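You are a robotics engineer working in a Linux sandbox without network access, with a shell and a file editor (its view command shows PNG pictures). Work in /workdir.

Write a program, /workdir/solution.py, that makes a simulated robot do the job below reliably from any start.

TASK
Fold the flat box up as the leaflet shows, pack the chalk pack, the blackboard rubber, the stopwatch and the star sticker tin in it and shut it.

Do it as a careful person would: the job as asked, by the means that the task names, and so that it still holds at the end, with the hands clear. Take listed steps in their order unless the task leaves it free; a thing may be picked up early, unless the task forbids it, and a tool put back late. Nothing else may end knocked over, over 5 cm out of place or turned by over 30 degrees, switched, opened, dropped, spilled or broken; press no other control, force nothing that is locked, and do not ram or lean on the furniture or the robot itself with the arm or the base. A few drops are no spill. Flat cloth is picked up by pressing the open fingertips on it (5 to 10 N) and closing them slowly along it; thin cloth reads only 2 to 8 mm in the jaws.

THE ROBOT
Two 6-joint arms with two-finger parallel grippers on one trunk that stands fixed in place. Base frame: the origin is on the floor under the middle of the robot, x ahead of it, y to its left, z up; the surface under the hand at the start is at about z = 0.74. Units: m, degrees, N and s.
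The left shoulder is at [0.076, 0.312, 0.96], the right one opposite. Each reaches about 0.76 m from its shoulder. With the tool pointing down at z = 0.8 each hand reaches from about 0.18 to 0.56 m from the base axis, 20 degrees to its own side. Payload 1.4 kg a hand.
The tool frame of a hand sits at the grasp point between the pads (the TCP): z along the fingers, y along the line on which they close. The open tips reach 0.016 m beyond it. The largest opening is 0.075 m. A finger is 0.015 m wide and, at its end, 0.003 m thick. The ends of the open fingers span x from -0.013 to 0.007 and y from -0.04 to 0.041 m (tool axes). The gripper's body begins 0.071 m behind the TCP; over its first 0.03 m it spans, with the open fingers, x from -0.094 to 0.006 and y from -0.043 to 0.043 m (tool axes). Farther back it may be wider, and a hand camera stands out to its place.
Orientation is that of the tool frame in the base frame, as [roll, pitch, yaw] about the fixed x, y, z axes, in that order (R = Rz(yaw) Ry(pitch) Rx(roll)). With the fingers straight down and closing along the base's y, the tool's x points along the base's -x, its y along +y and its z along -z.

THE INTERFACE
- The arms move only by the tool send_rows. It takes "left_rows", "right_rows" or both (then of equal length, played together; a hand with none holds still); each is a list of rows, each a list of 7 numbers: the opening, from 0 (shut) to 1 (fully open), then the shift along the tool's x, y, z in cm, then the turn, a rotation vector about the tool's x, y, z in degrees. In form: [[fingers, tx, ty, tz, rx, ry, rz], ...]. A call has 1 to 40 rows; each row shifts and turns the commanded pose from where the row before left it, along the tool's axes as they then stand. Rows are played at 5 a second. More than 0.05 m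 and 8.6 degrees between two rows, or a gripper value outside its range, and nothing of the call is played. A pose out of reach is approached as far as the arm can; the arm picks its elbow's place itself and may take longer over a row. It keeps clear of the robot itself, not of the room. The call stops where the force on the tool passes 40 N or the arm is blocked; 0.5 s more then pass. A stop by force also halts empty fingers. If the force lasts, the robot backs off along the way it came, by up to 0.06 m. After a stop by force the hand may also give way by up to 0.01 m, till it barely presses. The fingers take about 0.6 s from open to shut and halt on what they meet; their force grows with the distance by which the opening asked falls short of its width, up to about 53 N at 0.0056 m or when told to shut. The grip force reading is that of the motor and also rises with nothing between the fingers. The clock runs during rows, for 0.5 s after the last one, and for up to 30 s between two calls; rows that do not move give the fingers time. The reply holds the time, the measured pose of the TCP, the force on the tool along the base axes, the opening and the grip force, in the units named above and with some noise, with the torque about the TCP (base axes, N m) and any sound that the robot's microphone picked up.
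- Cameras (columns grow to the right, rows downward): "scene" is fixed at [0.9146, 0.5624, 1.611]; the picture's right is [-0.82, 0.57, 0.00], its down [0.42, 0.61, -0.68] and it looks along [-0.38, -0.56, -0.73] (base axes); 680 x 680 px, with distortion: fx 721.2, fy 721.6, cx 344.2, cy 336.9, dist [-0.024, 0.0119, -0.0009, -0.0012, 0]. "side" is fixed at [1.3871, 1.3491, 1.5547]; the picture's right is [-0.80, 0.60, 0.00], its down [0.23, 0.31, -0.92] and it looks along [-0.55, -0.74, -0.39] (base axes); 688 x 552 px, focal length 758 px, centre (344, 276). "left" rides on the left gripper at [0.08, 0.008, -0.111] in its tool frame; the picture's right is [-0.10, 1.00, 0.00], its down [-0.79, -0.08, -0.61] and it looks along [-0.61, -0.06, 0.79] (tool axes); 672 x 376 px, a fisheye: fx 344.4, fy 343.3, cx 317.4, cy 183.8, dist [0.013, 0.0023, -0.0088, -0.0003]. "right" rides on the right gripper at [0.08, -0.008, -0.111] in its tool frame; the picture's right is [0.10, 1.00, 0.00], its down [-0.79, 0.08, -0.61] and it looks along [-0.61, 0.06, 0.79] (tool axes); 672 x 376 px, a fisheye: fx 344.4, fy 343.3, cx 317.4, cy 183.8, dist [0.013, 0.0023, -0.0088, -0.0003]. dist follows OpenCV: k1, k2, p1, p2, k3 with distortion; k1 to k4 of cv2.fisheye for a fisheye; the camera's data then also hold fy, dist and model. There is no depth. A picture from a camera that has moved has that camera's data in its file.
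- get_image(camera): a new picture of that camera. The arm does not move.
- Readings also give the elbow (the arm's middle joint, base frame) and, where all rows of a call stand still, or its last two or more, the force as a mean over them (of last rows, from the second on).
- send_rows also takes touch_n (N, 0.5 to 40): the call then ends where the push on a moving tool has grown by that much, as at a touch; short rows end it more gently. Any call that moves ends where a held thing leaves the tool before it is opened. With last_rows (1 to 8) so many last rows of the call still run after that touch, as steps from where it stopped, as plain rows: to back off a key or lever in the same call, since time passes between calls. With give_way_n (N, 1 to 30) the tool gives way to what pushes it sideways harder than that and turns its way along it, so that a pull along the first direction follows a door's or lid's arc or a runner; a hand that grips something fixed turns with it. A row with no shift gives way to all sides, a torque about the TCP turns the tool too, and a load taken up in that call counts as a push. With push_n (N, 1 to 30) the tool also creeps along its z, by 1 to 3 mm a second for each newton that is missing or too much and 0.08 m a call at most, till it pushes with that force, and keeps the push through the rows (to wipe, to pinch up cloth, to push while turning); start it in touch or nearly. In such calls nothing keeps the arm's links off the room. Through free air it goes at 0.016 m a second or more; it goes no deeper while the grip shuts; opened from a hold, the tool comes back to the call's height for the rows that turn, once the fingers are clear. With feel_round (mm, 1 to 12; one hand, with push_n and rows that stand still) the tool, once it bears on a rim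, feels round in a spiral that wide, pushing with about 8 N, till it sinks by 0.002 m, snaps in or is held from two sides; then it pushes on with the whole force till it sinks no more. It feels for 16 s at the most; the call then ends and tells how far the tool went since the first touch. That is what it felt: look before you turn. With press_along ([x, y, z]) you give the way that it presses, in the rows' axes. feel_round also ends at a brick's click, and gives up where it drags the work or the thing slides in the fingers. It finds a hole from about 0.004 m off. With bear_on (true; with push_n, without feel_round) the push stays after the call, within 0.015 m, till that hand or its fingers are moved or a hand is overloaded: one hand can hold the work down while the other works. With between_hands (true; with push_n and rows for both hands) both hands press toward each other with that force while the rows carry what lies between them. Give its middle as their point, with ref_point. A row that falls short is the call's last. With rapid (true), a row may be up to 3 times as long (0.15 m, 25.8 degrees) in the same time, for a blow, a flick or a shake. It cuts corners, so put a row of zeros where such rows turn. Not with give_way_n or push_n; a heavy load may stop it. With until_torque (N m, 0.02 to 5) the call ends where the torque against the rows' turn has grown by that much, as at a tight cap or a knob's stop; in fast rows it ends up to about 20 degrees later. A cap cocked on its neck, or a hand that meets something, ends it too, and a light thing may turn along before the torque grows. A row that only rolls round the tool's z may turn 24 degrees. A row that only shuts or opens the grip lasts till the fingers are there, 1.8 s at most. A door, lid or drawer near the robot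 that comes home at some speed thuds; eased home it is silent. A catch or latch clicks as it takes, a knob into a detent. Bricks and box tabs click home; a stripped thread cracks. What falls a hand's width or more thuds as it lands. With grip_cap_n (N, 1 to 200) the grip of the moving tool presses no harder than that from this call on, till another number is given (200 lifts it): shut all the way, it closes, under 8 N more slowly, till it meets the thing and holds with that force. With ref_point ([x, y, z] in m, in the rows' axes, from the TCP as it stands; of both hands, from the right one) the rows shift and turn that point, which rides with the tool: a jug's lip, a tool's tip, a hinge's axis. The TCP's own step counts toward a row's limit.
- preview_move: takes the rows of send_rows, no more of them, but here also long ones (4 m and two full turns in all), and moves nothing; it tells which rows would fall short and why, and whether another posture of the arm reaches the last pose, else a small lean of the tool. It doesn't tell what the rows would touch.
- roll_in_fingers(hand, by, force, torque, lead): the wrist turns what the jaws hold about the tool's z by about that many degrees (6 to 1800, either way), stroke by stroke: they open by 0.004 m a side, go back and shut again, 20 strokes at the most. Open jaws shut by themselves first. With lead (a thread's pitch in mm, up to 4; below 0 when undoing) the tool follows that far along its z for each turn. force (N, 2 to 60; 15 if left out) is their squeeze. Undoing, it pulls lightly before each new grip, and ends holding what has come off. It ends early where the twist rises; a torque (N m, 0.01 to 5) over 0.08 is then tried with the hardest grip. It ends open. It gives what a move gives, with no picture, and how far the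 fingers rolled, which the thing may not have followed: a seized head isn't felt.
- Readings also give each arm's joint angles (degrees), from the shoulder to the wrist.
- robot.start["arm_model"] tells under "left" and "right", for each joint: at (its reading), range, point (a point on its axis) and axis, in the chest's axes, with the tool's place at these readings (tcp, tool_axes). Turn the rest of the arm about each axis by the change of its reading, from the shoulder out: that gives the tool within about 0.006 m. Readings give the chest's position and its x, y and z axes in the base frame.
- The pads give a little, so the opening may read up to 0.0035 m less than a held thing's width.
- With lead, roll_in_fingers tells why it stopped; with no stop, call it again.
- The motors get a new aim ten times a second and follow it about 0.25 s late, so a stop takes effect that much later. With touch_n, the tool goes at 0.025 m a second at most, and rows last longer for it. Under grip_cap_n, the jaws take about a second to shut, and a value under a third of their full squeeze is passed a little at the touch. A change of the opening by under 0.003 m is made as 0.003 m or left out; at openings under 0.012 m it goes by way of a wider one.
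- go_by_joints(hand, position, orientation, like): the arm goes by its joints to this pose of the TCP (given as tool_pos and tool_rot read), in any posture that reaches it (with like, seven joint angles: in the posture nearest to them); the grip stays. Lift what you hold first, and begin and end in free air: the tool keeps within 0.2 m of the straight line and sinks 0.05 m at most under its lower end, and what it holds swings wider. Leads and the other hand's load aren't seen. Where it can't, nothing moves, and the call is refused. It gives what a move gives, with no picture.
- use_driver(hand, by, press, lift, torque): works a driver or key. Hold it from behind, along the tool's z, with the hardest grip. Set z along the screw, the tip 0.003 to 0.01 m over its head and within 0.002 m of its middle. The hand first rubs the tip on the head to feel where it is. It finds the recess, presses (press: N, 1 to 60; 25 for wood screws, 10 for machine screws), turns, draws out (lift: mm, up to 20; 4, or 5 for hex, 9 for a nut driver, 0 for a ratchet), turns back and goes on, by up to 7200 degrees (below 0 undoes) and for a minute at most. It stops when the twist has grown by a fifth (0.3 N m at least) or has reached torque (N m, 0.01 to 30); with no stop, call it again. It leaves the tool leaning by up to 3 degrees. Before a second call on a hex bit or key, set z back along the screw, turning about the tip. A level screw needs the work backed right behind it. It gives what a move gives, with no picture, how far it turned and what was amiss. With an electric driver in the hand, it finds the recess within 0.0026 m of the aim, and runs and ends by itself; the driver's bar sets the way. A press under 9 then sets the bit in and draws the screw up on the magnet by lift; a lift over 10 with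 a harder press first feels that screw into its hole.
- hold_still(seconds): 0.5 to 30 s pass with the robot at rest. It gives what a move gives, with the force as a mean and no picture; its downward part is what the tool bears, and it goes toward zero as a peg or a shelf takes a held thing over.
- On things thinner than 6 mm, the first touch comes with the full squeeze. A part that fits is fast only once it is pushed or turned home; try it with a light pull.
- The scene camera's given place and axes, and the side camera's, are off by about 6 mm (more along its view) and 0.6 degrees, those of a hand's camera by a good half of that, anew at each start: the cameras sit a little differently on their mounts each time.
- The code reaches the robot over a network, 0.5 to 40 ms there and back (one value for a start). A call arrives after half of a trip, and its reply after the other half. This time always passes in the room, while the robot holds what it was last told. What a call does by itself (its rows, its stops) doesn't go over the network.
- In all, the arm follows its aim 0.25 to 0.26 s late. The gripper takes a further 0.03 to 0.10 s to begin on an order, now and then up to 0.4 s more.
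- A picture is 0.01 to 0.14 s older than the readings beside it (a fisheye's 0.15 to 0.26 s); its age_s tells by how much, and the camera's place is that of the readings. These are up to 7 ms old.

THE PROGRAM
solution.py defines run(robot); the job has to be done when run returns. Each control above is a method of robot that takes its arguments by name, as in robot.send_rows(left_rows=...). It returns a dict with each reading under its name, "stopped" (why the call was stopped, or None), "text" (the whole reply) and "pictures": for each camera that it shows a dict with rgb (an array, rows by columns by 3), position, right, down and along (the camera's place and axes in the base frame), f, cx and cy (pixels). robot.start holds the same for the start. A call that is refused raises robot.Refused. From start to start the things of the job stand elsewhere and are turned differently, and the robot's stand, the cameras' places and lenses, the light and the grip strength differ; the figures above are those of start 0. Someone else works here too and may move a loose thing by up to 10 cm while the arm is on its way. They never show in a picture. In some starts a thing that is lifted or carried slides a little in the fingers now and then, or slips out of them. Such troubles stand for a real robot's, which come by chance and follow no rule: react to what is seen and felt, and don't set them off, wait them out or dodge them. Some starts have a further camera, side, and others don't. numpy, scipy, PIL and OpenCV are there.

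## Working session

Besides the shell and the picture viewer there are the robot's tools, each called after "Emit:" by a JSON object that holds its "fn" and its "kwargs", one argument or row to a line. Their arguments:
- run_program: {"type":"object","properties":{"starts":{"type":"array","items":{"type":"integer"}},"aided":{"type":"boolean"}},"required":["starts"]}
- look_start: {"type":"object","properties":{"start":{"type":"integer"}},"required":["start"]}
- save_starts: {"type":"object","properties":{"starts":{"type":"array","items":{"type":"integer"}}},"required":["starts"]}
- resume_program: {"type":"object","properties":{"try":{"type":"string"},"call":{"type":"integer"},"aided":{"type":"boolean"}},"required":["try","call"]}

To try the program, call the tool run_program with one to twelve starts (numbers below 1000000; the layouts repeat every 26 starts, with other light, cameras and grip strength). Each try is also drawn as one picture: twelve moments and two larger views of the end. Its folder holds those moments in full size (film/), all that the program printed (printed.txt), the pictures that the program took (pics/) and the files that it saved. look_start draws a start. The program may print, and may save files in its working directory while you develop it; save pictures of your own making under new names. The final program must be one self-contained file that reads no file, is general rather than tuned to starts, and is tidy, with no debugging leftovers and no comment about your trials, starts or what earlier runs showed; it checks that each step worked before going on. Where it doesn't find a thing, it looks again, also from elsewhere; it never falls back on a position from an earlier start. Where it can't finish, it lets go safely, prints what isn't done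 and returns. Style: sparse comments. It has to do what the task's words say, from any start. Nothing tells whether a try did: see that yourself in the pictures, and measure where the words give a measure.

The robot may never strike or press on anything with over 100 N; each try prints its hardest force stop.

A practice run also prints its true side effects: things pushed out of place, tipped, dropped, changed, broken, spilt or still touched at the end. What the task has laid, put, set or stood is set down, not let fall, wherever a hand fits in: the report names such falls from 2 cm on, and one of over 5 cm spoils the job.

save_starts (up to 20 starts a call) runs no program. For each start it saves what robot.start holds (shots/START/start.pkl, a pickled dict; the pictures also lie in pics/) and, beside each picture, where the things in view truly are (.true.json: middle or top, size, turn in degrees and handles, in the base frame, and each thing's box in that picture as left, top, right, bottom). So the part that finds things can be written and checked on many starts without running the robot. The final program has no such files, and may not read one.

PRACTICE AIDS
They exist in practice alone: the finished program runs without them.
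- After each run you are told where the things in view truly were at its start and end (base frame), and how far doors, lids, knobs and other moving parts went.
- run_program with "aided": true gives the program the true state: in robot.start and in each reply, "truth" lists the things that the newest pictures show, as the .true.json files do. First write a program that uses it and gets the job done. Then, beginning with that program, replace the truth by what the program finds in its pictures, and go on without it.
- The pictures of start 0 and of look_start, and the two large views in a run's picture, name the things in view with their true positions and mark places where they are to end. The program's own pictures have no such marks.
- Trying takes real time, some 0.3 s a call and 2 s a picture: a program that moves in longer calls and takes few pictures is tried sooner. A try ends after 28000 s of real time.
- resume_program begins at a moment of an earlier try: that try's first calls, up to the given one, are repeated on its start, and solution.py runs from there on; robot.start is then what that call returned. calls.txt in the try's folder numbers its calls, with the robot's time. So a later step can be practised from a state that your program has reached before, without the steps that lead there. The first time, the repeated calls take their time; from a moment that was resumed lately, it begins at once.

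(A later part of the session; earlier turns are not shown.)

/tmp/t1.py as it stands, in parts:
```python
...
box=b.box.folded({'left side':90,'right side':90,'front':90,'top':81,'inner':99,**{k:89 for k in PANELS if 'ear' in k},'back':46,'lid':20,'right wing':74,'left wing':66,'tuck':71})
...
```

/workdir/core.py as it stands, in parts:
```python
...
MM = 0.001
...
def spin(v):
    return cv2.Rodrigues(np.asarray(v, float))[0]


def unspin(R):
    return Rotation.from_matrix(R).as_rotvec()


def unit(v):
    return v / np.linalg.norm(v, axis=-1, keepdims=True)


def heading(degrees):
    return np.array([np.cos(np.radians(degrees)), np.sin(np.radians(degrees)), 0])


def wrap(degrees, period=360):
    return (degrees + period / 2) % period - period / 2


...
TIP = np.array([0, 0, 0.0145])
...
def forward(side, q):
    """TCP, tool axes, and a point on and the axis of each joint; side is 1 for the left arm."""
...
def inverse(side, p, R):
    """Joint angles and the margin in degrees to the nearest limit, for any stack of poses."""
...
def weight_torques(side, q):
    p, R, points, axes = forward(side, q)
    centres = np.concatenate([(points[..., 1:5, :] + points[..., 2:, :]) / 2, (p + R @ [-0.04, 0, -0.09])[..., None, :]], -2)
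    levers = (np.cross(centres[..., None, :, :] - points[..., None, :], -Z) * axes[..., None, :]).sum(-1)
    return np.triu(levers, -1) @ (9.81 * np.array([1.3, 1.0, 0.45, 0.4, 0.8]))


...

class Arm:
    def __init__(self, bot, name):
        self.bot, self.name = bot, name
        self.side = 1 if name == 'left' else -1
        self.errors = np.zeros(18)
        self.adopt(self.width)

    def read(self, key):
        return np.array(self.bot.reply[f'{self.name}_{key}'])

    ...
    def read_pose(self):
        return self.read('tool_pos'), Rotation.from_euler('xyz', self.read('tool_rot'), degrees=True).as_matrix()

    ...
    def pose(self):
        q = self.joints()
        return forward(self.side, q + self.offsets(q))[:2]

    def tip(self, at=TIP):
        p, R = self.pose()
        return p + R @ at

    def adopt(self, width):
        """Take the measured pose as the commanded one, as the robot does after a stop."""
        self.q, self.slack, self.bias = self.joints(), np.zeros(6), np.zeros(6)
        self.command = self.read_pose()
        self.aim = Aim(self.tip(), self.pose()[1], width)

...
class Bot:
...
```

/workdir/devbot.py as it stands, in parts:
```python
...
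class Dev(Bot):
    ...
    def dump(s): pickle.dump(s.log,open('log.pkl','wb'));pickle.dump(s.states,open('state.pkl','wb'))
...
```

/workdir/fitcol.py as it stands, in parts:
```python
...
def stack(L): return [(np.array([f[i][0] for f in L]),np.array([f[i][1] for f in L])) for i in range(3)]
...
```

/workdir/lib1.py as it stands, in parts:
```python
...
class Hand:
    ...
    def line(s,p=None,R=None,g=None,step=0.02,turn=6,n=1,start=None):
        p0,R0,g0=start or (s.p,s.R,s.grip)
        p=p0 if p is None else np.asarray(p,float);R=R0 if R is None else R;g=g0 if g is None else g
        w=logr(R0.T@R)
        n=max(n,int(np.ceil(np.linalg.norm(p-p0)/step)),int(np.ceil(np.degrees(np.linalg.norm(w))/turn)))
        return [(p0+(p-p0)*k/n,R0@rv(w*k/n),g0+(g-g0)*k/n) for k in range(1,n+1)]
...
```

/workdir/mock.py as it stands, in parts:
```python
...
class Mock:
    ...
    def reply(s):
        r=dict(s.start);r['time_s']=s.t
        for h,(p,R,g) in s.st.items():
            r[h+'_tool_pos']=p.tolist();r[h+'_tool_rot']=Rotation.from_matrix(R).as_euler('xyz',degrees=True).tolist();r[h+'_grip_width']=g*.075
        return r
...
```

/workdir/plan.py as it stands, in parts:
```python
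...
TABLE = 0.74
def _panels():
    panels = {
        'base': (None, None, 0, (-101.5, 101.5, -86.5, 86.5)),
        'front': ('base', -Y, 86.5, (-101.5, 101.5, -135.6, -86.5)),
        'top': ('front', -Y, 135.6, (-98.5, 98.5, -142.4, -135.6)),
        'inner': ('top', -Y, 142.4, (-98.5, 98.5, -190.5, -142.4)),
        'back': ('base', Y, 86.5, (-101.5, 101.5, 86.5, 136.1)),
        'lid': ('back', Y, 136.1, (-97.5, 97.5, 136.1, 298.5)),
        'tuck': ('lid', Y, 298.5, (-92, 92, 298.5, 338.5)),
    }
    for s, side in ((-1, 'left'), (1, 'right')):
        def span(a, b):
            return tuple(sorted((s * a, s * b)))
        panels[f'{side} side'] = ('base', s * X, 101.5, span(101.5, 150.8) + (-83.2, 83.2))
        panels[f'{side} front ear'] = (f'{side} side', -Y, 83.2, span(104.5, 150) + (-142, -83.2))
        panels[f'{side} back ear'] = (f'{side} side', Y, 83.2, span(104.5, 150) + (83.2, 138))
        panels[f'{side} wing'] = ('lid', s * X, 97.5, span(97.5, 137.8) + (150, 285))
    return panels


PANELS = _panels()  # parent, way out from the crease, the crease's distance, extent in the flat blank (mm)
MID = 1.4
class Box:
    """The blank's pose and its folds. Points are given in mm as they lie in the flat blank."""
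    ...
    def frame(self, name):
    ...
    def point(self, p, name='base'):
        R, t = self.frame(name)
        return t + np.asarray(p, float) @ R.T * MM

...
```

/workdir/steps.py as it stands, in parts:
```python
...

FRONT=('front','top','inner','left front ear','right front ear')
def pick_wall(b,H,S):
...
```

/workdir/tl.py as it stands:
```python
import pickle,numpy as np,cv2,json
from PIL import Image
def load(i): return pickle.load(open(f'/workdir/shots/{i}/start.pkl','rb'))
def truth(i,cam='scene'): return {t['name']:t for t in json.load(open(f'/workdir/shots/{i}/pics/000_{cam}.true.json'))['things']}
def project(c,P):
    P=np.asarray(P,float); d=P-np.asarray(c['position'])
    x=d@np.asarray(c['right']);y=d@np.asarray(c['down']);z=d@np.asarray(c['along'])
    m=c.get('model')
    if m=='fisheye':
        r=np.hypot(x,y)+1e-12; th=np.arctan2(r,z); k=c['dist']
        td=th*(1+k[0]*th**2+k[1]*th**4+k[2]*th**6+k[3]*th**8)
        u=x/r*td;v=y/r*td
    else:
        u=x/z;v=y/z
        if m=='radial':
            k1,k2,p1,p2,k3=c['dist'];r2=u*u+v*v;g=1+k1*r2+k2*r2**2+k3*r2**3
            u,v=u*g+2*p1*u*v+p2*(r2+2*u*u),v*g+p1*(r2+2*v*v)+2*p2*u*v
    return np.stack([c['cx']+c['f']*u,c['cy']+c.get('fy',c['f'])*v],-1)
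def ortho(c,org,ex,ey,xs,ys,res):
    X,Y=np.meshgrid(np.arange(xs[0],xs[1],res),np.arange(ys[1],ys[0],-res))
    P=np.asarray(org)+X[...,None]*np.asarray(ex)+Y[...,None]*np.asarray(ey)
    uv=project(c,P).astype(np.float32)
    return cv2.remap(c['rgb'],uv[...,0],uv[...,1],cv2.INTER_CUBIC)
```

View /workdir/v/a.png

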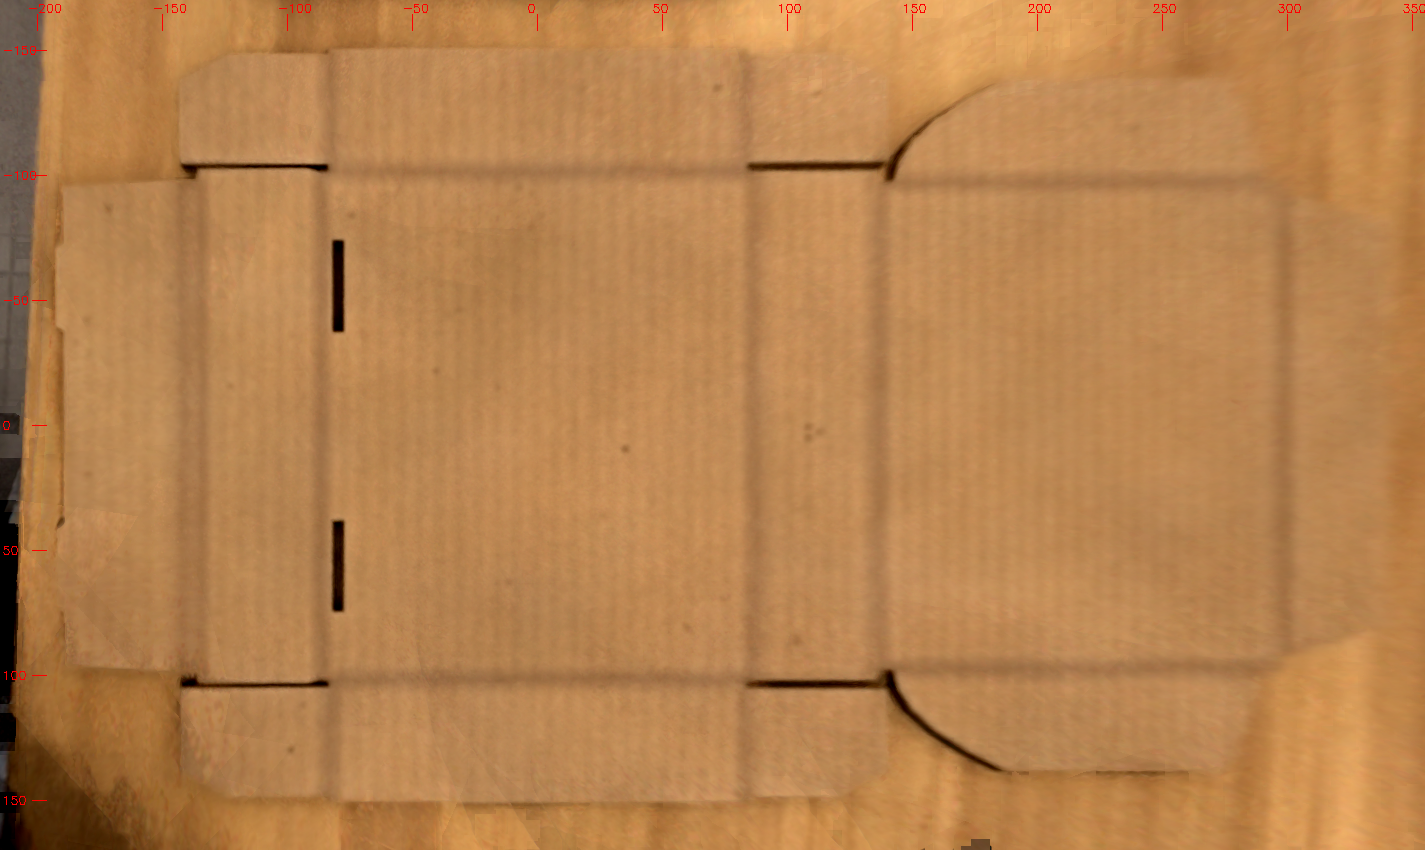

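```bash
cd /workdir && cat > st1.py <<'E'
from tl import *
from core import *
exec(open('plan.py').read())
np.set_printoptions(suppress=True,linewidth=170,precision=2)
rows=[]
for i in range(26):
    s=load(i);t=truth(i);c=s['pictures']['scene'];fb=t['flat box'];box=Box([*fb['centre'][:2],.74],fb['yaw'])
    soft=cv2.GaussianBlur(c['rgb'].astype(np.float32),(0,0),1.5)
    g=np.random.default_rng(0);uv=project(c,box.point(np.c_[g.uniform(-90,90,200),g.uniform(-70,280,200),np.full(200,3)])).astype(int).clip(0,679)
    card=np.median(soft[uv[:,1],uv[:,0]],0)
    h=s['pictures']['right'];im=h['rgb'].astype(float);d=im.mean(2);f=im[330:,:][(d[330:]<70)];fing=np.median(f,0)
    w=soft[soft.min(2)>np.percentile(soft.min(2),97)];white=np.median(w,0)
    uv=project(h,box.point(np.c_[g.uniform(-90,90,200),g.uniform(-70,280,200),np.full(200,3)])).astype(int);uv=uv[(uv>=0).all(1)&(uv<[672,376]).all(1)]
    hc=np.median(im[uv[:,1],uv[:,0]],0) if len(uv)>20 else np.full(3,np.nan)
    r=lambda v:[v[0]/v[2],v[1]/v[2],v[0]]
    rows.append(r(card)+r(white)+r(hc)+r(fing))
rows=np.array(rows);print('card R/B G/B R | white | hand card | finger')
for f in(np.nanmin,np.nanmedian,np.nanmax): print(f(rows,0))
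print({k:type(v).__name__ for k,v in s.items()});print(s['left_tool_rot'],s['left_tool_pos'])
E
python st1.py; ls runs | tr '\n' ' '; python - <<'E'
import pickle,glob
for f in sorted(glob.glob('/workdir/runs/*/log.pkl')):
    l=pickle.load(open(f,'rb'))
    if l: print(f[14:17],len(l),end='; ')
E
```

```text
card R/B G/B R | white | hand card | finger
[  1.34   1.19 111.76   0.78   0.89 145.18   1.26   1.15  92.     0.74   0.84  15.  ]
[  1.5    1.28 144.38   0.97   0.99 210.96   1.5    1.28 116.75   0.91   0.96  23.  ]
[  1.68   1.36 171.88   1.03   1.13 250.32   1.66   1.38 135.     1.14   1.12  29.  ]
{'stopped': 'NoneType', 'text': 'str', 'time_s': 'float', 'left_tool_pos': 'list', 'left_tool_rot': 'list', 'left_ft_force': 'list', 'left_torque': 'list', 'left_grip_width': 'float', 'left_gripper_force': 'float', 'left_joint angles': 'list', 'left_elbow': 'list', 'right_tool_pos': 'list', 'right_tool_rot': 'list', 'right_ft_force': 'list', 'right_torque': 'list', 'right_grip_width': 'float', 'right_gripper_force': 'float', 'right_joint angles': 'list', 'right_elbow': 'list', 'chest position': 'list', 'chest axes': 'list', 'pictures': 'dict', 'arm_model': 'dict'}
[-179.3, 0.2, 179.9] [0.3576, 0.1649, 0.9537]
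003_start0 004_start10 005_start10 006_start14 007_start14 008_start14 009_start14 010_start14 011_start14 012_start14 013_start14 014_start14 015_start14 016_start14 017_start14 018_start14 019_start14 020_start14 021_start14 022_start14 023_start14 024_start14 025_start14 026_start14 027_start14 028_start14 029_start14 030_start14 031_start14 032_start14 033_start14 034_start14 035_start14 036_start14 037_start14 038_start14 039_start14 040_start14 041_start14 042_start14 043_start14 044_start14 045_start14 046_start14 047_start14 048_start14 049_start14 050_start14 051_start14 052_start14 053_start14 054_start14 055_start14 056_start14 057_start14 058_start14 059_start14 006 40; 007 8; 009 8; 010 7; 011 2; 012 1; 014 2; 015 4; 019 4; 020 4; 021 1; 022 3; 023 3; 024 5; 027 1; 029 3; 030 2; 031 2; 032 2; 036 2; 037 1; 038 1; 040 1; 041 4; 042 1; 043 3; 044 1; 045 1; 046 3; 047 4; 048 3; 049 4; 050 3; 051 4; 052 1; 054 3; 055 2; 057 1; 058 2; 059 4; 
```

```bash
cd /workdir && cat > sight.py <<'E'


# ---------------------------------------------------------------- seeing the box

HALF_OUTLINES = {
    'side': [(150.8, -83), (150.8, 83)],
    'front ear': [(149.5, -84), (149, -125), (139, -142), (104.5, -142), (104.5, -86)],
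    'back ear': [(104.5, 86), (104.5, 138.5), (140, 138.5), (149, 122), (149.5, 84)],
    'wing': [(99, 142), (117.5, 154), (137.8, 186), (137.8, 274), (99, 289)],
    'front': [(102, -88), (102, -135)],
    'inner': [(98.5, -143), (96.5, -190.5), (75, -190.5), (39, -193), (0, -190.5)],
    'back': [(102, 88), (102, 135)],
    'tuck': [(92, 300), (82, 338.5), (0, 338.5)],
}
NAMES = list(PANELS)
EXTENTS = np.array([PANELS[name][3] for name in NAMES], float)


def _edges():
    """Short pieces of the blank's cut edges and creases: panel, the panel hinged there, middle, way along, way out."""
    lines = [('base', 'base', (s * 41, -79.5), (s * 72, -79.5)) for s in (-1, 1)]
    for name, (parent, out, distance, (x0, x1, y0, y1)) in PANELS.items():
        if parent:
            ends = [(out[0] * distance, y) for y in (y0, y1)] if out[0] else [(x, out[1] * distance) for x in (x0, x1)]
            lines.append((parent, name, *ends))
    for part, half in HALF_OUTLINES.items():
        for s, side in ((-1, 'left'), (1, 'right')):
            name = part if part in PANELS else f'{side} {part}'
            lines += [(name, None, (s * a[0], a[1]), (s * b[0], b[1])) for a, b in zip(half, half[1:])]
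    pieces = []
    for name, hinged, a, b in lines:
        a, b = np.array([*a, MID]), np.array([*b, MID])
        n = max(1, round(np.linalg.norm(b - a) / 14))
        out = np.cross(unit(b - a), Z)
        out *= np.sign(out[:2] @ (a[:2] - EXTENTS[NAMES.index(name)].reshape(2, 2).mean(1))) * (hinged is None)
        pieces += [(NAMES.index(name), NAMES.index(hinged or name), a + (b - a) * (i + 0.5) / n, unit(b - a), out)
                   for i in range(n)]
    return map(np.array, zip(*pieces))


OWNER, HINGED, SPOTS, TANGENTS, OUTWARD = _edges()
IS_CUT = OUTWARD.any(1)
PITCH = 0.5  # mm between the samples of a profile across an edge


def panel_frames(box):
    return tuple(np.array(part) for part in zip(*(box.frame(name) for name in NAMES)))


def family(name):
    return [name] + [kin for child in NAMES if PANELS[child][0] == name for kin in family(child)]


def belongs(names):
    return np.isin(OWNER, [NAMES.index(name) for name in names])


def sample(image, uv):
    flat = np.clip(uv, -9, 9999).reshape(-1, uv.shape[-2], 2).astype(np.float32)
    values = cv2.remap(image, flat, None, cv2.INTER_LINEAR, borderValue=(np.nan,) * 3)
    return values.reshape(uv.shape[:-1] + image.shape[2:])


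def credit(strength):
    """How much an edge response of about 1 or more speaks for an edge there; nothing where the view is blocked."""
    return np.nan_to_num(strength / (1 + np.abs(strength)) - 0.4)


class View:
    def __init__(self, picture):
        self.lens = picture
        self.pose = np.array(picture['position']), np.column_stack([picture[k] for k in ('right', 'down', 'along')])
        self.rgb = picture['rgb'].astype(np.float32)
        soft = cv2.GaussianBlur(self.rgb, (0, 0), 1.5)
        self.warm = (soft[..., 0] > 1.15 * soft[..., 2]) & (soft[..., 0] > 40)
        size = 11 if picture.get('model') == 'fisheye' else 5
        foreign = cv2.morphologyEx((~self.warm).astype(np.uint8), cv2.MORPH_OPEN, np.ones((size, size)))
        self.tone = np.log(self.rgb + 10)
        self.tone[cv2.dilate(foreign, np.ones((5, 5))) > 0] = np.nan

    def project(self, points, pose=None):
        position, axes = pose or self.pose
        x, y, z = np.moveaxis((points - position) @ axes, -1, 0)
        k = [*self.lens.get('dist', ()), 0, 0, 0, 0, 0]
        if self.lens.get('model') == 'fisheye':
            r = np.hypot(x, y) + 1e-12
            a = np.minimum(np.arctan2(r, z), 1.5)
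            gain = a * np.polyval([k[3], k[2], k[1], k[0], 1], a * a) / r
            u, v = x * gain, y * gain
        else:
            x, y = np.clip(np.array([x, y]) / np.maximum(z, 1e-3), -1.2, 1.2)
            r = x * x + y * y
            gain = np.polyval([k[4], k[1], k[0], 1], r)
            u = x * gain + 2 * k[2] * x * y + k[3] * (r + 2 * x * x)
            v = y * gain + k[2] * (r + 2 * y * y) + 2 * k[3] * x * y
        return np.stack([self.lens['cx'] + self.lens['f'] * u, self.lens['cy'] + self.lens.get('fy', self.lens['f']) * v], -1)

    def shows(self, points):
        uv = self.project(points)
        return ((uv > 4) & (uv < np.array(self.rgb.shape[1::-1]) - 5)).all(-1)


class Edges:
    """The pieces of edge that a view should show of a box, with what the picture holds across each of them."""

    def __init__(self, view, box, chosen=True):
        self.view = view
        R, t = panel_frames(box)
        eye = np.einsum('nij,ni->nj', R, view.pose[0] - t) / MM
        sight = unit(eye[OWNER] - SPOTS)
        spots = SPOTS + Z * (MID * np.sign(sight[:, 2]) * ((sight * OUTWARD).sum(1) < 0.15))[:, None]
        points = np.einsum('nij,nj->ni', R[OWNER], spots * MM) + t[OWNER]
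        near = np.einsum('kij,nki->nkj', R, points[:, None] - t) / MM
        share = (MID - near[..., 2]) / (eye[:, 2] - near[..., 2] + 1e-9)
        hit = (near + share[..., None] * (eye - near))[..., :2]
        hidden = ((hit > EXTENTS[:, ::2] + 1) & (hit < EXTENTS[:, 1::2] - 1)).all(-1) & (share > 0.008)
        slant = np.linalg.norm(np.cross(sight, TANGENTS), axis=1)
        self.index = np.flatnonzero(chosen & ~hidden.any(1) & (slant > 0.35) & view.shows(points))
        self.spots, self.points, self.owner = spots[self.index], points[self.index], OWNER[self.index]
        self.tangents = np.einsum('nij,nj->ni', R[self.owner], TANGENTS[self.index])
        bend = np.einsum('ni,ni->n', R[OWNER, :, 2], R[HINGED, :, 2])
        self.is_line = (~IS_CUT & (bend > 0.85))[self.index]
        self.uv = view.project(self.points)
        self.along = view.project(self.points + self.tangents * MM) - self.uv
        self.normal = unit(self.along[:, ::-1] * [1, -1])
        across = unit(np.cross(self.tangents, self.points - view.pose[0]))
        self.scale = np.abs(((view.project(self.points + across * MM) - self.uv) * self.normal).sum(1))

    def strength(self, reach):
        """Edge response up to `reach` mm to either side: a dark band for an open crease, else any change of colour."""
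        n = round(reach / PITCH)
        if not len(self.index):
            return np.zeros((0, 2 * n + 1))
        across = np.arange(-n - 18, n + 19)[:, None, None] * PITCH * (self.normal * self.scale[:, None])[:, None, None]
        uv = self.uv[:, None, None] + across + np.linspace(-6, 6, 7)[:, None] * self.along[:, None, None]
        profile = sample(self.view.tone, np.swapaxes(uv, 1, 2)).mean(1)

        def blur(values, mm, order=0):
            return ndimage.gaussian_filter1d(values, mm / PITCH, 1, order, truncate=2.3)

        band = (blur(profile, 4) - blur(profile, 2)).mean(2) / 0.008
        change = blur(np.sqrt((blur(profile, 1.1, 1) ** 2).mean(2)), 1.2) / 0.007
        return np.where(self.is_line[:, None], band, change)[:, 18:-18]

    def match(self, reach):
        strength = self.strength(reach)
        self.seen = np.isfinite(strength).mean(1) > 0.6
        strength = np.nan_to_num(strength)
        rows, n = np.arange(len(strength)), strength.shape[1] // 2
        best = (strength * (1 - 0.4 * np.linspace(-1, 1, 2 * n + 1) ** 2))[:, 1:-1].argmax(1) + 1
        a, b, c = (strength[rows, best + i] for i in (-1, 0, 1))
        self.offset = (best - n + np.clip(0.5 * (a - c) / np.minimum(a - 2 * b + c, -1e-6), -2, 2)) * PITCH
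        self.found = self.seen & (b > 0.7) & (np.abs(self.offset) < reach - PITCH)
        self.weight = self.found * np.minimum(b / 2, 1) / np.hypot(0.8, 0.4 / self.scale)
        return self

    def shifts(self, points=None, pose=None):
        uv = self.view.project(self.points if points is None else points, pose)
        return ((uv - self.uv) * self.normal).sum(1) / self.scale

    def misses(self, points=None, pose=None):
        return (self.shifts(points, pose) - self.offset) * self.weight

    def carried(self, frames):
        R, t = frames
        return np.einsum('nij,nj->ni', R[self.owner], self.spots * MM) + t[self.owner]


def table_grid(corner, shape, cell, height=TABLE):
    i, j = np.mgrid[:shape[0], :shape[1]]
    return np.stack([corner[0] + i * cell, corner[1] + j * cell, np.full(shape, height)], -1)


def search(view, box, radius, yaws, cell=0.002):
    """Slide and turn the box's low edges over the picture as it lies on the table; gives the best place."""
    n, border = round(radius / cell), round(0.42 / cell)
    corner = box.origin[:2] - (n + border) * cell
    image = sample(view.tone, view.project(table_grid(corner, (2 * (n + border) + 1,) * 2, cell, TABLE + 0.003)))
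    blocked = cv2.dilate(np.isnan(image[..., 0]).astype(np.uint8), np.ones((7, 7))) > 0
    image = np.nan_to_num(image)
    i, j = np.mgrid[-6:7, -6:7] * cell / MM
    maps = {}
    for k in range(18):
        c, s = heading(10 * k)[:2]
        across, window = j * c - i * s, np.exp(-0.5 * ((i * c + j * s) / 5) ** 2)
        narrow, wide, fine = (w / w.sum() for w in (window * np.exp(-0.5 * (across / mm) ** 2) for mm in (2.3, 4.6, 1.6)))
        band = cv2.filter2D(image.mean(2), -1, wide - narrow) / 0.008
        change = np.sqrt((cv2.filter2D(image, -1, fine * across / 1.6 ** 2) ** 2).mean(2)) / 0.012
        for is_line, strength in ((True, band), (False, change)):
            maps[k, is_line] = cv2.blur(np.where(blocked, 0, credit(strength) + 0.2 * is_line), (2, 2)).astype(np.float32)
    best = -np.inf, box
    eye = view.pose[0]
    for yaw in yaws:
        turned = Box(box.origin, box.yaw + yaw, box.angles)
        edges = Edges(view, turned, in_picture=False)
        ends = np.array([edges.points, edges.points + edges.tangents * MM])
        ends = eye + (ends - eye) * ((eye[2] - TABLE - 0.003) / (eye[2] - ends[..., 2:]))
        bins = np.rint(np.degrees(np.arctan2(*(ends[1] - ends[0]).T[1::-1])) / 10).astype(int) % 18
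        cells = np.rint((ends[0, :, :2] - box.origin[:2]) / cell).astype(int)
        low = (edges.points[:, 2] < TABLE + 0.06) & (np.abs(cells) < border).all(1)
        total = np.zeros((2 * n + 1,) * 2, np.float32)
        for (a, b), k, is_line in zip(cells[low] + border, bins[low], edges.is_line[low]):
            total += maps[k, is_line][a:a + 2 * n + 1, b:b + 2 * n + 1]
        if total.max() > best[0]:
            shift = (np.array(np.unravel_index(total.argmax(), total.shape)) - n) * cell
            best = total.max(), Box(box.origin + [*shift, 0], turned.yaw, box.angles)
    return best
E
python - <<'E'
import re
s=open('/workdir/sight.py').read()
s=s.replace("def __init__(self, view, box, chosen=True):","def __init__(self, view, box, chosen=True, in_picture=True):").replace("(slant > 0.35) & view.shows(points))","(slant > 0.35) & (view.shows(points) | (not in_picture)))")
open('/workdir/sight.py','w').write(s)
E
cat > vt.py <<'E'
from tl import load,truth
import pickle,time,sys
exec(''.join(open(f'/workdir/{f}.py').read() for f in('core','plan','sight')))
np.set_printoptions(suppress=True,linewidth=170,precision=1)
def tbox(t):
    fb=t['flat box'];yaw=fb['yaw']
    if 'flat box back wall' in t and 'flat box front wall' in t:
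        d=np.array(t['flat box back wall']['pivot'])-t['flat box front wall']['pivot'];yaw=np.degrees(np.arctan2(d[1],d[0]))-90
    return Box([*fb['centre'][:2],.74],yaw)
def draw(view,box,reach=3,zoom=2,pad=20):
    e=Edges(view,box).match(reach);im=cv2.resize(view.lens['rgb'][...,::-1],None,fx=zoom,fy=zoom,interpolation=cv2.INTER_CUBIC)
    for uv,al,f,s in zip(e.uv,e.along,e.found,e.seen):
        a,b=[tuple(np.rint(((uv+k*al+.5)*zoom-.5)*16).astype(int)) for k in(-3,3)];cv2.line(im,a,b,(0,255,0) if f else(0,0,255) if s else(255,128,0),1,cv2.LINE_AA,4)
    if not len(e.uv): return im
    lo=np.maximum(e.uv.min(0)-pad,0).astype(int)*zoom;hi=(e.uv.max(0)+pad).astype(int)*zoom
    return im[lo[1]:hi[1],lo[0]:hi[0]]
def sheet(ims,n=3,w=500,h=400,f='/workdir/v/a.png'):
    out=[]
    for im in ims:
        k=min(w/im.shape[1],h/im.shape[0]);im=cv2.resize(im,None,fx=k,fy=k,interpolation=cv2.INTER_AREA if k<1 else cv2.INTER_CUBIC);o=np.zeros((h,w,3),np.uint8);o[:im.shape[0],:im.shape[1]]=im[:h,:w];out.append(o)
    while len(out)%n: out.append(0*out[0])
    cv2.imwrite(f,np.vstack([np.hstack(out[i:i+n]) for i in range(0,len(out),n)]))
E
cat > t1.py <<'E'
from vt import *
for i in range(26):
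    v=View(load(i)['pictures']['scene']);t=tbox(truth(i));t0=time.time()
    sc,b=search(v,Box([.4,0,.74],-90),.36,np.arange(-180,180,2.))
    print(i,round(float(sc)),(1000*(b.origin-t.origin))[:2],round(wrap(b.yaw-t.yaw),1),'%.1fs'%(time.time()-t0),end=' | ' if i%2==0 else '\n')
E
python t1.py
```

```text
0 79 [10. -1.] 0.3 3.2s | 1 69 [ 0. 25.] -0.9 3.3s
2 65 [0. 4.] -0.0 3.2s | 3 64 [-4. 15.] -0.8 3.2s
4 67 [-7. -3.] -1.1 3.2s | 5 73 [-7. -6.] 0.4 3.4s
6 53 [3. 0.] 0.9 3.7s | 7 90 [-9. 10.] -1.1 3.4s
8 18 [ 7. 29.] 0.7 3.2s | 9 67 [11.  2.] -1.1 3.1s
10 83 [ 5. -4.] -0.7 3.1s | 11 78 [-5.  0.] -0.9 3.1s
12 58 [-5. -8.] -1.3 3.2s | 13 39 [ 5. 20.] 0.8 3.2s
14 68 [ 0. 18.] -0.0 3.3s | 15 69 [-10.  -7.] -0.8 3.3s
16 76 [ 5. -9.] -0.1 3.2s | 17 81 [-4.  3.] -1.1 3.2s
18 76 [-14.   6.] 0.3 3.2s | 19 78 [13. 10.] -0.4 3.3s
20 86 [-2. -6.] -0.4 3.3s | 21 75 [ -8. -12.] -0.5 3.5s
22 17 [ 8. -5.] 0.4 3.5s | 23 90 [-6. -1.] -0.2 3.6s
24 63 [17. -6.] 0.0 3.4s | 25 54 [-2. -7.] -0.0 3.5s
```

```bash
cd /workdir && cat >> sight.py <<'E'


def soften(misses, scale):
    return np.sign(misses) * scale * np.sqrt(np.log1p((misses / scale) ** 2))


def shifted(box, d):
    """The box moved by mm along the table and turned by degrees."""
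    return Box(box.origin + [d[0] * MM, d[1] * MM, 0], box.yaw + d[2], box.angles)


def best_shift(views, box, chosen, reach=60):
    grid = np.mgrid[-30:31:2, -30:31:2, -9:9.1:1].reshape(3, -1).T
    total = -((grid / [12, 12, 4]) ** 2).sum(1)
    for view in views:
        edges = Edges(view, box, chosen)
        credits = ndimage.maximum_filter1d(credit(edges.strength(reach)), 3, 1)
        credits[:, [0, -1]] = 0
        slopes = np.array([edges.shifts(edges.carried(panel_frames(shifted(box, d)))) for d in np.eye(3)])
        for row, slope in zip(credits, slopes.T):
            total += row.take(np.rint((grid @ slope + reach) / PITCH).astype(int), mode='clip')
    return shifted(box, grid[total.argmax()])


def best_angle(views, box, name, doubt, chosen):
    def score(angle):
        folded = box.folded({name: angle})
        credits = sum(credit(Edges(view, folded, chosen).strength(1)).max(1, initial=-1).sum() for view in views)
        return credits - ((angle - box.angles[name]) / doubt) ** 2

    angles = box.angles[name] + np.arange(-2 * doubt, 2 * doubt + 1, 1 if name in ('back', 'lid') else 2)
    return box.folded({name: max(angles[(angles > -30) & (angles < 160)], key=score)})


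def track(views, box, doubts):
    """Fit the box to the views; `doubts` has the degrees by which folds may be off.

    Gives the box, the share of its edges that were found, and how far off each fold may still be.
    """
    def settled(names):
        return ~belongs([kin for name in names for kin in family(name)])

    unsure = [name for name in NAMES if name in doubts]
    box = best_shift(views, box, settled(unsure))
    for i, name in enumerate(unsure):
        box = best_angle(views, box, name, doubts[name], belongs(family(name)) & settled(unsure[i + 1:]))
    free = [name for name in NAMES if name in doubts or box.angles[name]]
    prior = np.array([20, 20, 6] + [doubts.get(name, 2.5) for name in free])

    def model(d):
        return shifted(box, d).folded({name: box.angles[name] + change for name, change in zip(free, d[3:])})

    def misses(d):
        frames = panel_frames(model(d))
        return np.concatenate([soften(e.misses(e.carried(frames)), reach / 3) / 2 for e in edges] + [d / prior])

    d = np.zeros(len(prior))
    for reach in (6, 4, 3):
        edges = [Edges(view, model(d)).match(reach) for view in views]
        fit = least_squares(misses, d, xtol=1e-3, ftol=1e-3, max_nfev=8)
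        d = fit.x
    spread = np.sqrt(np.diag(np.linalg.inv(fit.jac.T @ fit.jac)))
    share = sum(e.found.sum() for e in edges) / (20 + sum(e.seen.sum() for e in edges))
    return model(d), share, {'place': spread[:2].max(), **dict(zip(free, spread[3:]))}


# ---------------------------------------------------------------- calibration

SCENE_DOUBT = np.array([0.008] * 3 + [0.011] * 3)
HAND_DOUBT = np.array([0.015] * 3 + [0.07] * 3)
ARM_DOUBT = np.array([0.03] * 6 + [0.004] * 3 + [0.006] * 3 + [1e-4, 0.001, 0.002, 0.01, 0.03, 0.01])
FINGERTIPS = np.array([[7, -38.5, 11.5], [7, 38.5, 11.5]]) * MM


def resect(view, box, doubt, reaches):
    """Move the camera till the flat blank's edges fit; gives the number found and the pose's covariance."""
    position, axes = view.pose
    d = np.zeros(6)

    def pose(d):
        return position + d[:3], spin(d[3:]) @ axes

    for reach in reaches:
        edges = Edges(view, box).match(reach)
        fit = least_squares(lambda d: np.r_[soften(edges.misses(pose=pose(d)), reach / 3) / 2, d / doubt], d,
                            x_scale=0.01, max_nfev=12)
        d = fit.x
        view.pose = pose(d)
    return edges, np.linalg.inv(fit.jac.T @ fit.jac)


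class Fix:
    """Where a picture puts its camera relative to the flat blank."""

    def __init__(self, view, box):
        self.view, self.given = view, view.pose
        box = search(view, box, 0.05, np.arange(-9, 10, 1.5))[1]
        edges, covariance = resect(view, box, HAND_DOUBT, (12, 9, 6, 4, 3))
        self.good = edges.found.sum() > max(30, 0.5 * edges.seen.sum())
        self.position, self.axes = box.R.T @ (view.pose[0] - box.origin), box.R.T @ view.pose[1]
        self.covariance = covariance

    def errors(self, box, pose, doubt):
        turned = unspin(pose[1] @ (box.R @ self.axes).T)
        root = np.linalg.cholesky(self.covariance + np.diag(doubt ** 2))
        return np.linalg.solve(root, np.r_[pose[0] - box.origin - box.R @ self.position, turned])


def find_fingertips(views, guesses):
    """The open fingers stay put in a hand camera's pictures while the bright table changes behind them."""
    image = cv2.GaussianBlur(np.percentile([view.rgb[..., 0] for view in views], 70, 0), (0, 0), 0.7)
    found = []
    for corner in guesses.astype(int) - [30, 32]:
        patch = cv2.resize(image[corner[1]:corner[1] + 70, corner[0]:corner[0] + 60], None, fx=4, fy=4)
        labels = ndimage.label(patch < (np.median(patch[:32]) + np.percentile(patch[-40:], 10)) / 2)[0]
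        rows, columns = np.nonzero(labels == np.bincount(labels[-4:].ravel(), minlength=2)[1:].argmax() + 1)
        if not len(rows) or rows.min() < 32:
            return None
        found.append(corner + [columns[rows < rows.min() + 8].mean() / 4 - 0.375, rows.min() / 4 - 0.5])
    return np.array(found)


def calibrate(box, scene, fixes):
    """Find the arms' errors and the blank's true place together; `fixes` has each arm's joint angles and fix per picture."""
    tips = {}
    for arm, own in fixes.items():
        views = [fix.view for _, fix in own]
        tips[arm] = find_fingertips(views, views[0].project(FINGERTIPS, arm.mounted(np.zeros(18))))

    def misses(x):
        place = shifted(box, x[:3])
        out = [scene.errors(place, scene.given, SCENE_DOUBT)]
        for (arm, own), errors in zip(fixes.items(), x[3:].reshape(2, 18) * ARM_DOUBT):
            poses = zip(*arm.camera(np.array([q for q, _ in own]), errors))
            out += [soften(fix.errors(place, pose, np.array([0.001] * 3 + [0.004] * 3)), 2)
                    for (_, fix), pose in zip(own, poses) if fix.good]
            if tips[arm] is not None:
                out.append(soften((own[0][1].view.project(FINGERTIPS, arm.mounted(errors)) - tips[arm]).ravel() / 0.7, 3))
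        return np.concatenate(out + [x[3:]])

    fit = least_squares(misses, np.zeros(39), ftol=1e-4, max_nfev=40)
    for arm, errors in zip(fixes, fit.x[3:].reshape(2, 18) * ARM_DOUBT):
        arm.errors = errors
    return shifted(box, fit.x[:3]), np.sqrt(np.mean(fit.fun ** 2))
E
python - <<'E'
s=open('/workdir/core.py').read()
s=s.replace("""        self.errors = np.zeros(18)
        self.adopt(self.width)
""","""        self.errors = np.zeros(18)  # joint offsets, the camera's shift and turn, the joints' sag per N m
        self.adopt(self.width)
        picture = bot.reply.get('pictures', {}).get(name)
        if picture:
            (p, R), (position, axes) = self.read_pose(), camera_pose(picture)
            self.mount = R.T @ (position - p), R.T @ axes
""")
s=s.replace("""    def tip(self, at=TIP):""","""    def joints_of(self, camera):
        R = camera[1] @ self.mount[1].T
        return inverse(self.side, camera[0] - R @ self.mount[0], R)[0]

    def mounted(self, errors):
        return self.mount[0] + errors[6:9], spin(errors[9:12]) @ self.mount[1]

    def camera(self, q, errors):
        p, R = forward(self.side, q + errors[:6] + errors[12:] * weight_torques(self.side, q))[:2]
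        position, axes = self.mounted(errors)
        return p + R @ position, R @ axes

    def tip(self, at=TIP):""")
s=s.replace("""class Arm:
""","""def camera_pose(picture):
    return np.array(picture['position']), np.column_stack([picture[k] for k in ('right', 'down', 'along')])


class Arm:
""")
open('/workdir/core.py','w').write(s)
s=open('/workdir/sight.py').read()
s=s.replace("np.array(picture['position']), np.column_stack([picture[k] for k in ('right', 'down', 'along')])","camera_pose(picture)")
open('/workdir/sight.py','w').write(s)
E
cat > t2.py <<'E'
from vt import *
class R: start=load(14)
bot=Bot(R);log=pickle.load(open('runs/006_start14/log.pkl','rb'));t=tbox(truth(14))
print([e['cam'][0] for e in log])
sv=View(R.start['pictures']['scene']);box=search(sv,Box([.4,0,.74],-90),.36,np.arange(-180,180,2.))[1];scene=Fix(sv,box)
fixes={bot.left:[],bot.right:[]};t0=time.time();ims=[]
for e in log[10:]:
    if e['cam']=='scene': continue
    arm=getattr(bot,e['cam']);v=View(e['pic']);q=arm.joints_of(v.pose);f=Fix(v,box);fixes[arm].append((q,f))
    print(e['cam'][0],int(f.good),np.sqrt(np.diag(f.covariance))*[1000,1000,1000,57,57,57],end=';')
print(time.time()-t0)
b,rms=calibrate(box,scene,fixes);print(time.time()-t0,rms,1000*(b.origin-t.origin),b.yaw-t.yaw)
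old=pickle.load(open('cal14.pkl','rb'));k=np.r_[[57.3]*6,[1000]*3,[57.3]*9]
for a in fixes: print(a.errors*k);print(old[a.name]*k)
sv.pose=scene.given;resect(sv,b,SCENE_DOUBT,(20,12,6,4,3))
pickle.dump(dict(left=bot.left.errors,right=bot.right.errors,scene=sv.pose),open('cal14b.pkl','wb'))
for a in fixes:
    for q,f in fixes[a][:4]: f.view.pose=a.camera(q,a.errors);ims.append(draw(f.view,b))
sheet([draw(sv,b)]+ims,w=500,h=300)
E
python t2.py
```

```text
['l', 'l', 'l', 'l', 'l', 'l', 'l', 'l', 'l', 'l', 'r', 'r', 'r', 'r', 'r', 'r', 'r', 'r', 'r', 'r', 'r', 'r', 'r', 'r', 's', 'l', 'l', 'l', 'l', 'l', 'l', 'l', 'l', 'l', 'l', 'l', 'l', 'l', 'l', 's']
r 1 [1.6 1.4 1.  0.4 0.3 0.2];r 1 [0.8 1.6 1.2 0.2 0.2 0.2];r 1 [1.6 2.1 1.  0.5 0.4 0.2];r 1 [2.2 1.8 1.2 0.4 0.4 0.2];r 1 [1.1 1.9 1.4 0.3 0.3 0.2];r 1 [1.6 3.1 1.6 0.5 0.4 0.3];r 1 [2.7 1.  1.7 0.3 0.4 0.3];r 1 [0.9 1.7 1.  0.2 0.2 0.2];r 1 [7.7 5.3 4.5 1.4 1.3 1.3];r 1 [5.3 4.3 2.6 1.2 1.1 0.8];r 1 [2.5 2.  1.2 0.4 0.5 0.2];r 1 [1.1 1.5 1.3 0.2 0.3 0.2];r 1 [0.8 1.4 1.2 0.2 0.3 0.2];r 1 [0.7 1.4 1.2 0.2 0.2 0.1];l 1 [2.3 1.3 1.  0.3 0.4 0.2];l 1 [2.2 1.2 2.  0.3 0.3 0.3];l 0 [5.6 6.3 4.2 1.  1.  0.7];l 1 [1.  1.1 1.6 0.4 0.2 0.1];l 1 [1.2 1.3 1.6 0.4 0.2 0.2];l 1 [1.7 2.  1.2 0.3 0.4 0.6];l 0 [2.4 3.  4.2 0.6 0.5 0.3];l 1 [1.1 0.7 1.4 0.3 0.2 0.2];l 1 [1.1 1.2 1.6 0.3 0.2 0.1];l 1 [1.2 2.1 0.8 0.5 0.4 0.2];l 1 [1.  0.7 1.4 0.3 0.2 0.1];l 1 [0.8 1.  1.1 0.2 0.2 0.1];l 1 [1.4 1.4 1.4 0.4 0.4 0.2];l 1 [1.3 1.9 1.3 0.3 0.2 0.2];20.793514013290405
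22.413289546966553 1.2796926417104684 [-3.8  0.1  0. ] -0.13283181229760999
[ -1.    2.5   0.4  -0.5  -1.1   0.2  -4.6  -0.7 -10.   -0.1  -0.2  -0.2  -0.   -0.1   0.   -0.2   0.1   0. ]
[-1.3  1.8 -1.5  1.2 -1.2  0.4 -4.2  0.2  3.1  0.1 -0.1  0.1 -0.  -0.1  0.1  0.8  2.9  0.1]
[ 0.8 -0.6  0.8 -0.2  2.2  3.2 -1.9  4.1  5.2 -0.  -0.5 -0.1  0.   0.   0.   0.4  0.9  0. ]
[ 0.6  0.1  0.1  0.1  2.3  2.6 -2.7  5.5  5.   0.  -0.4  0.3 -0.   0.  -0.   0.7  1.6  0. ]
```

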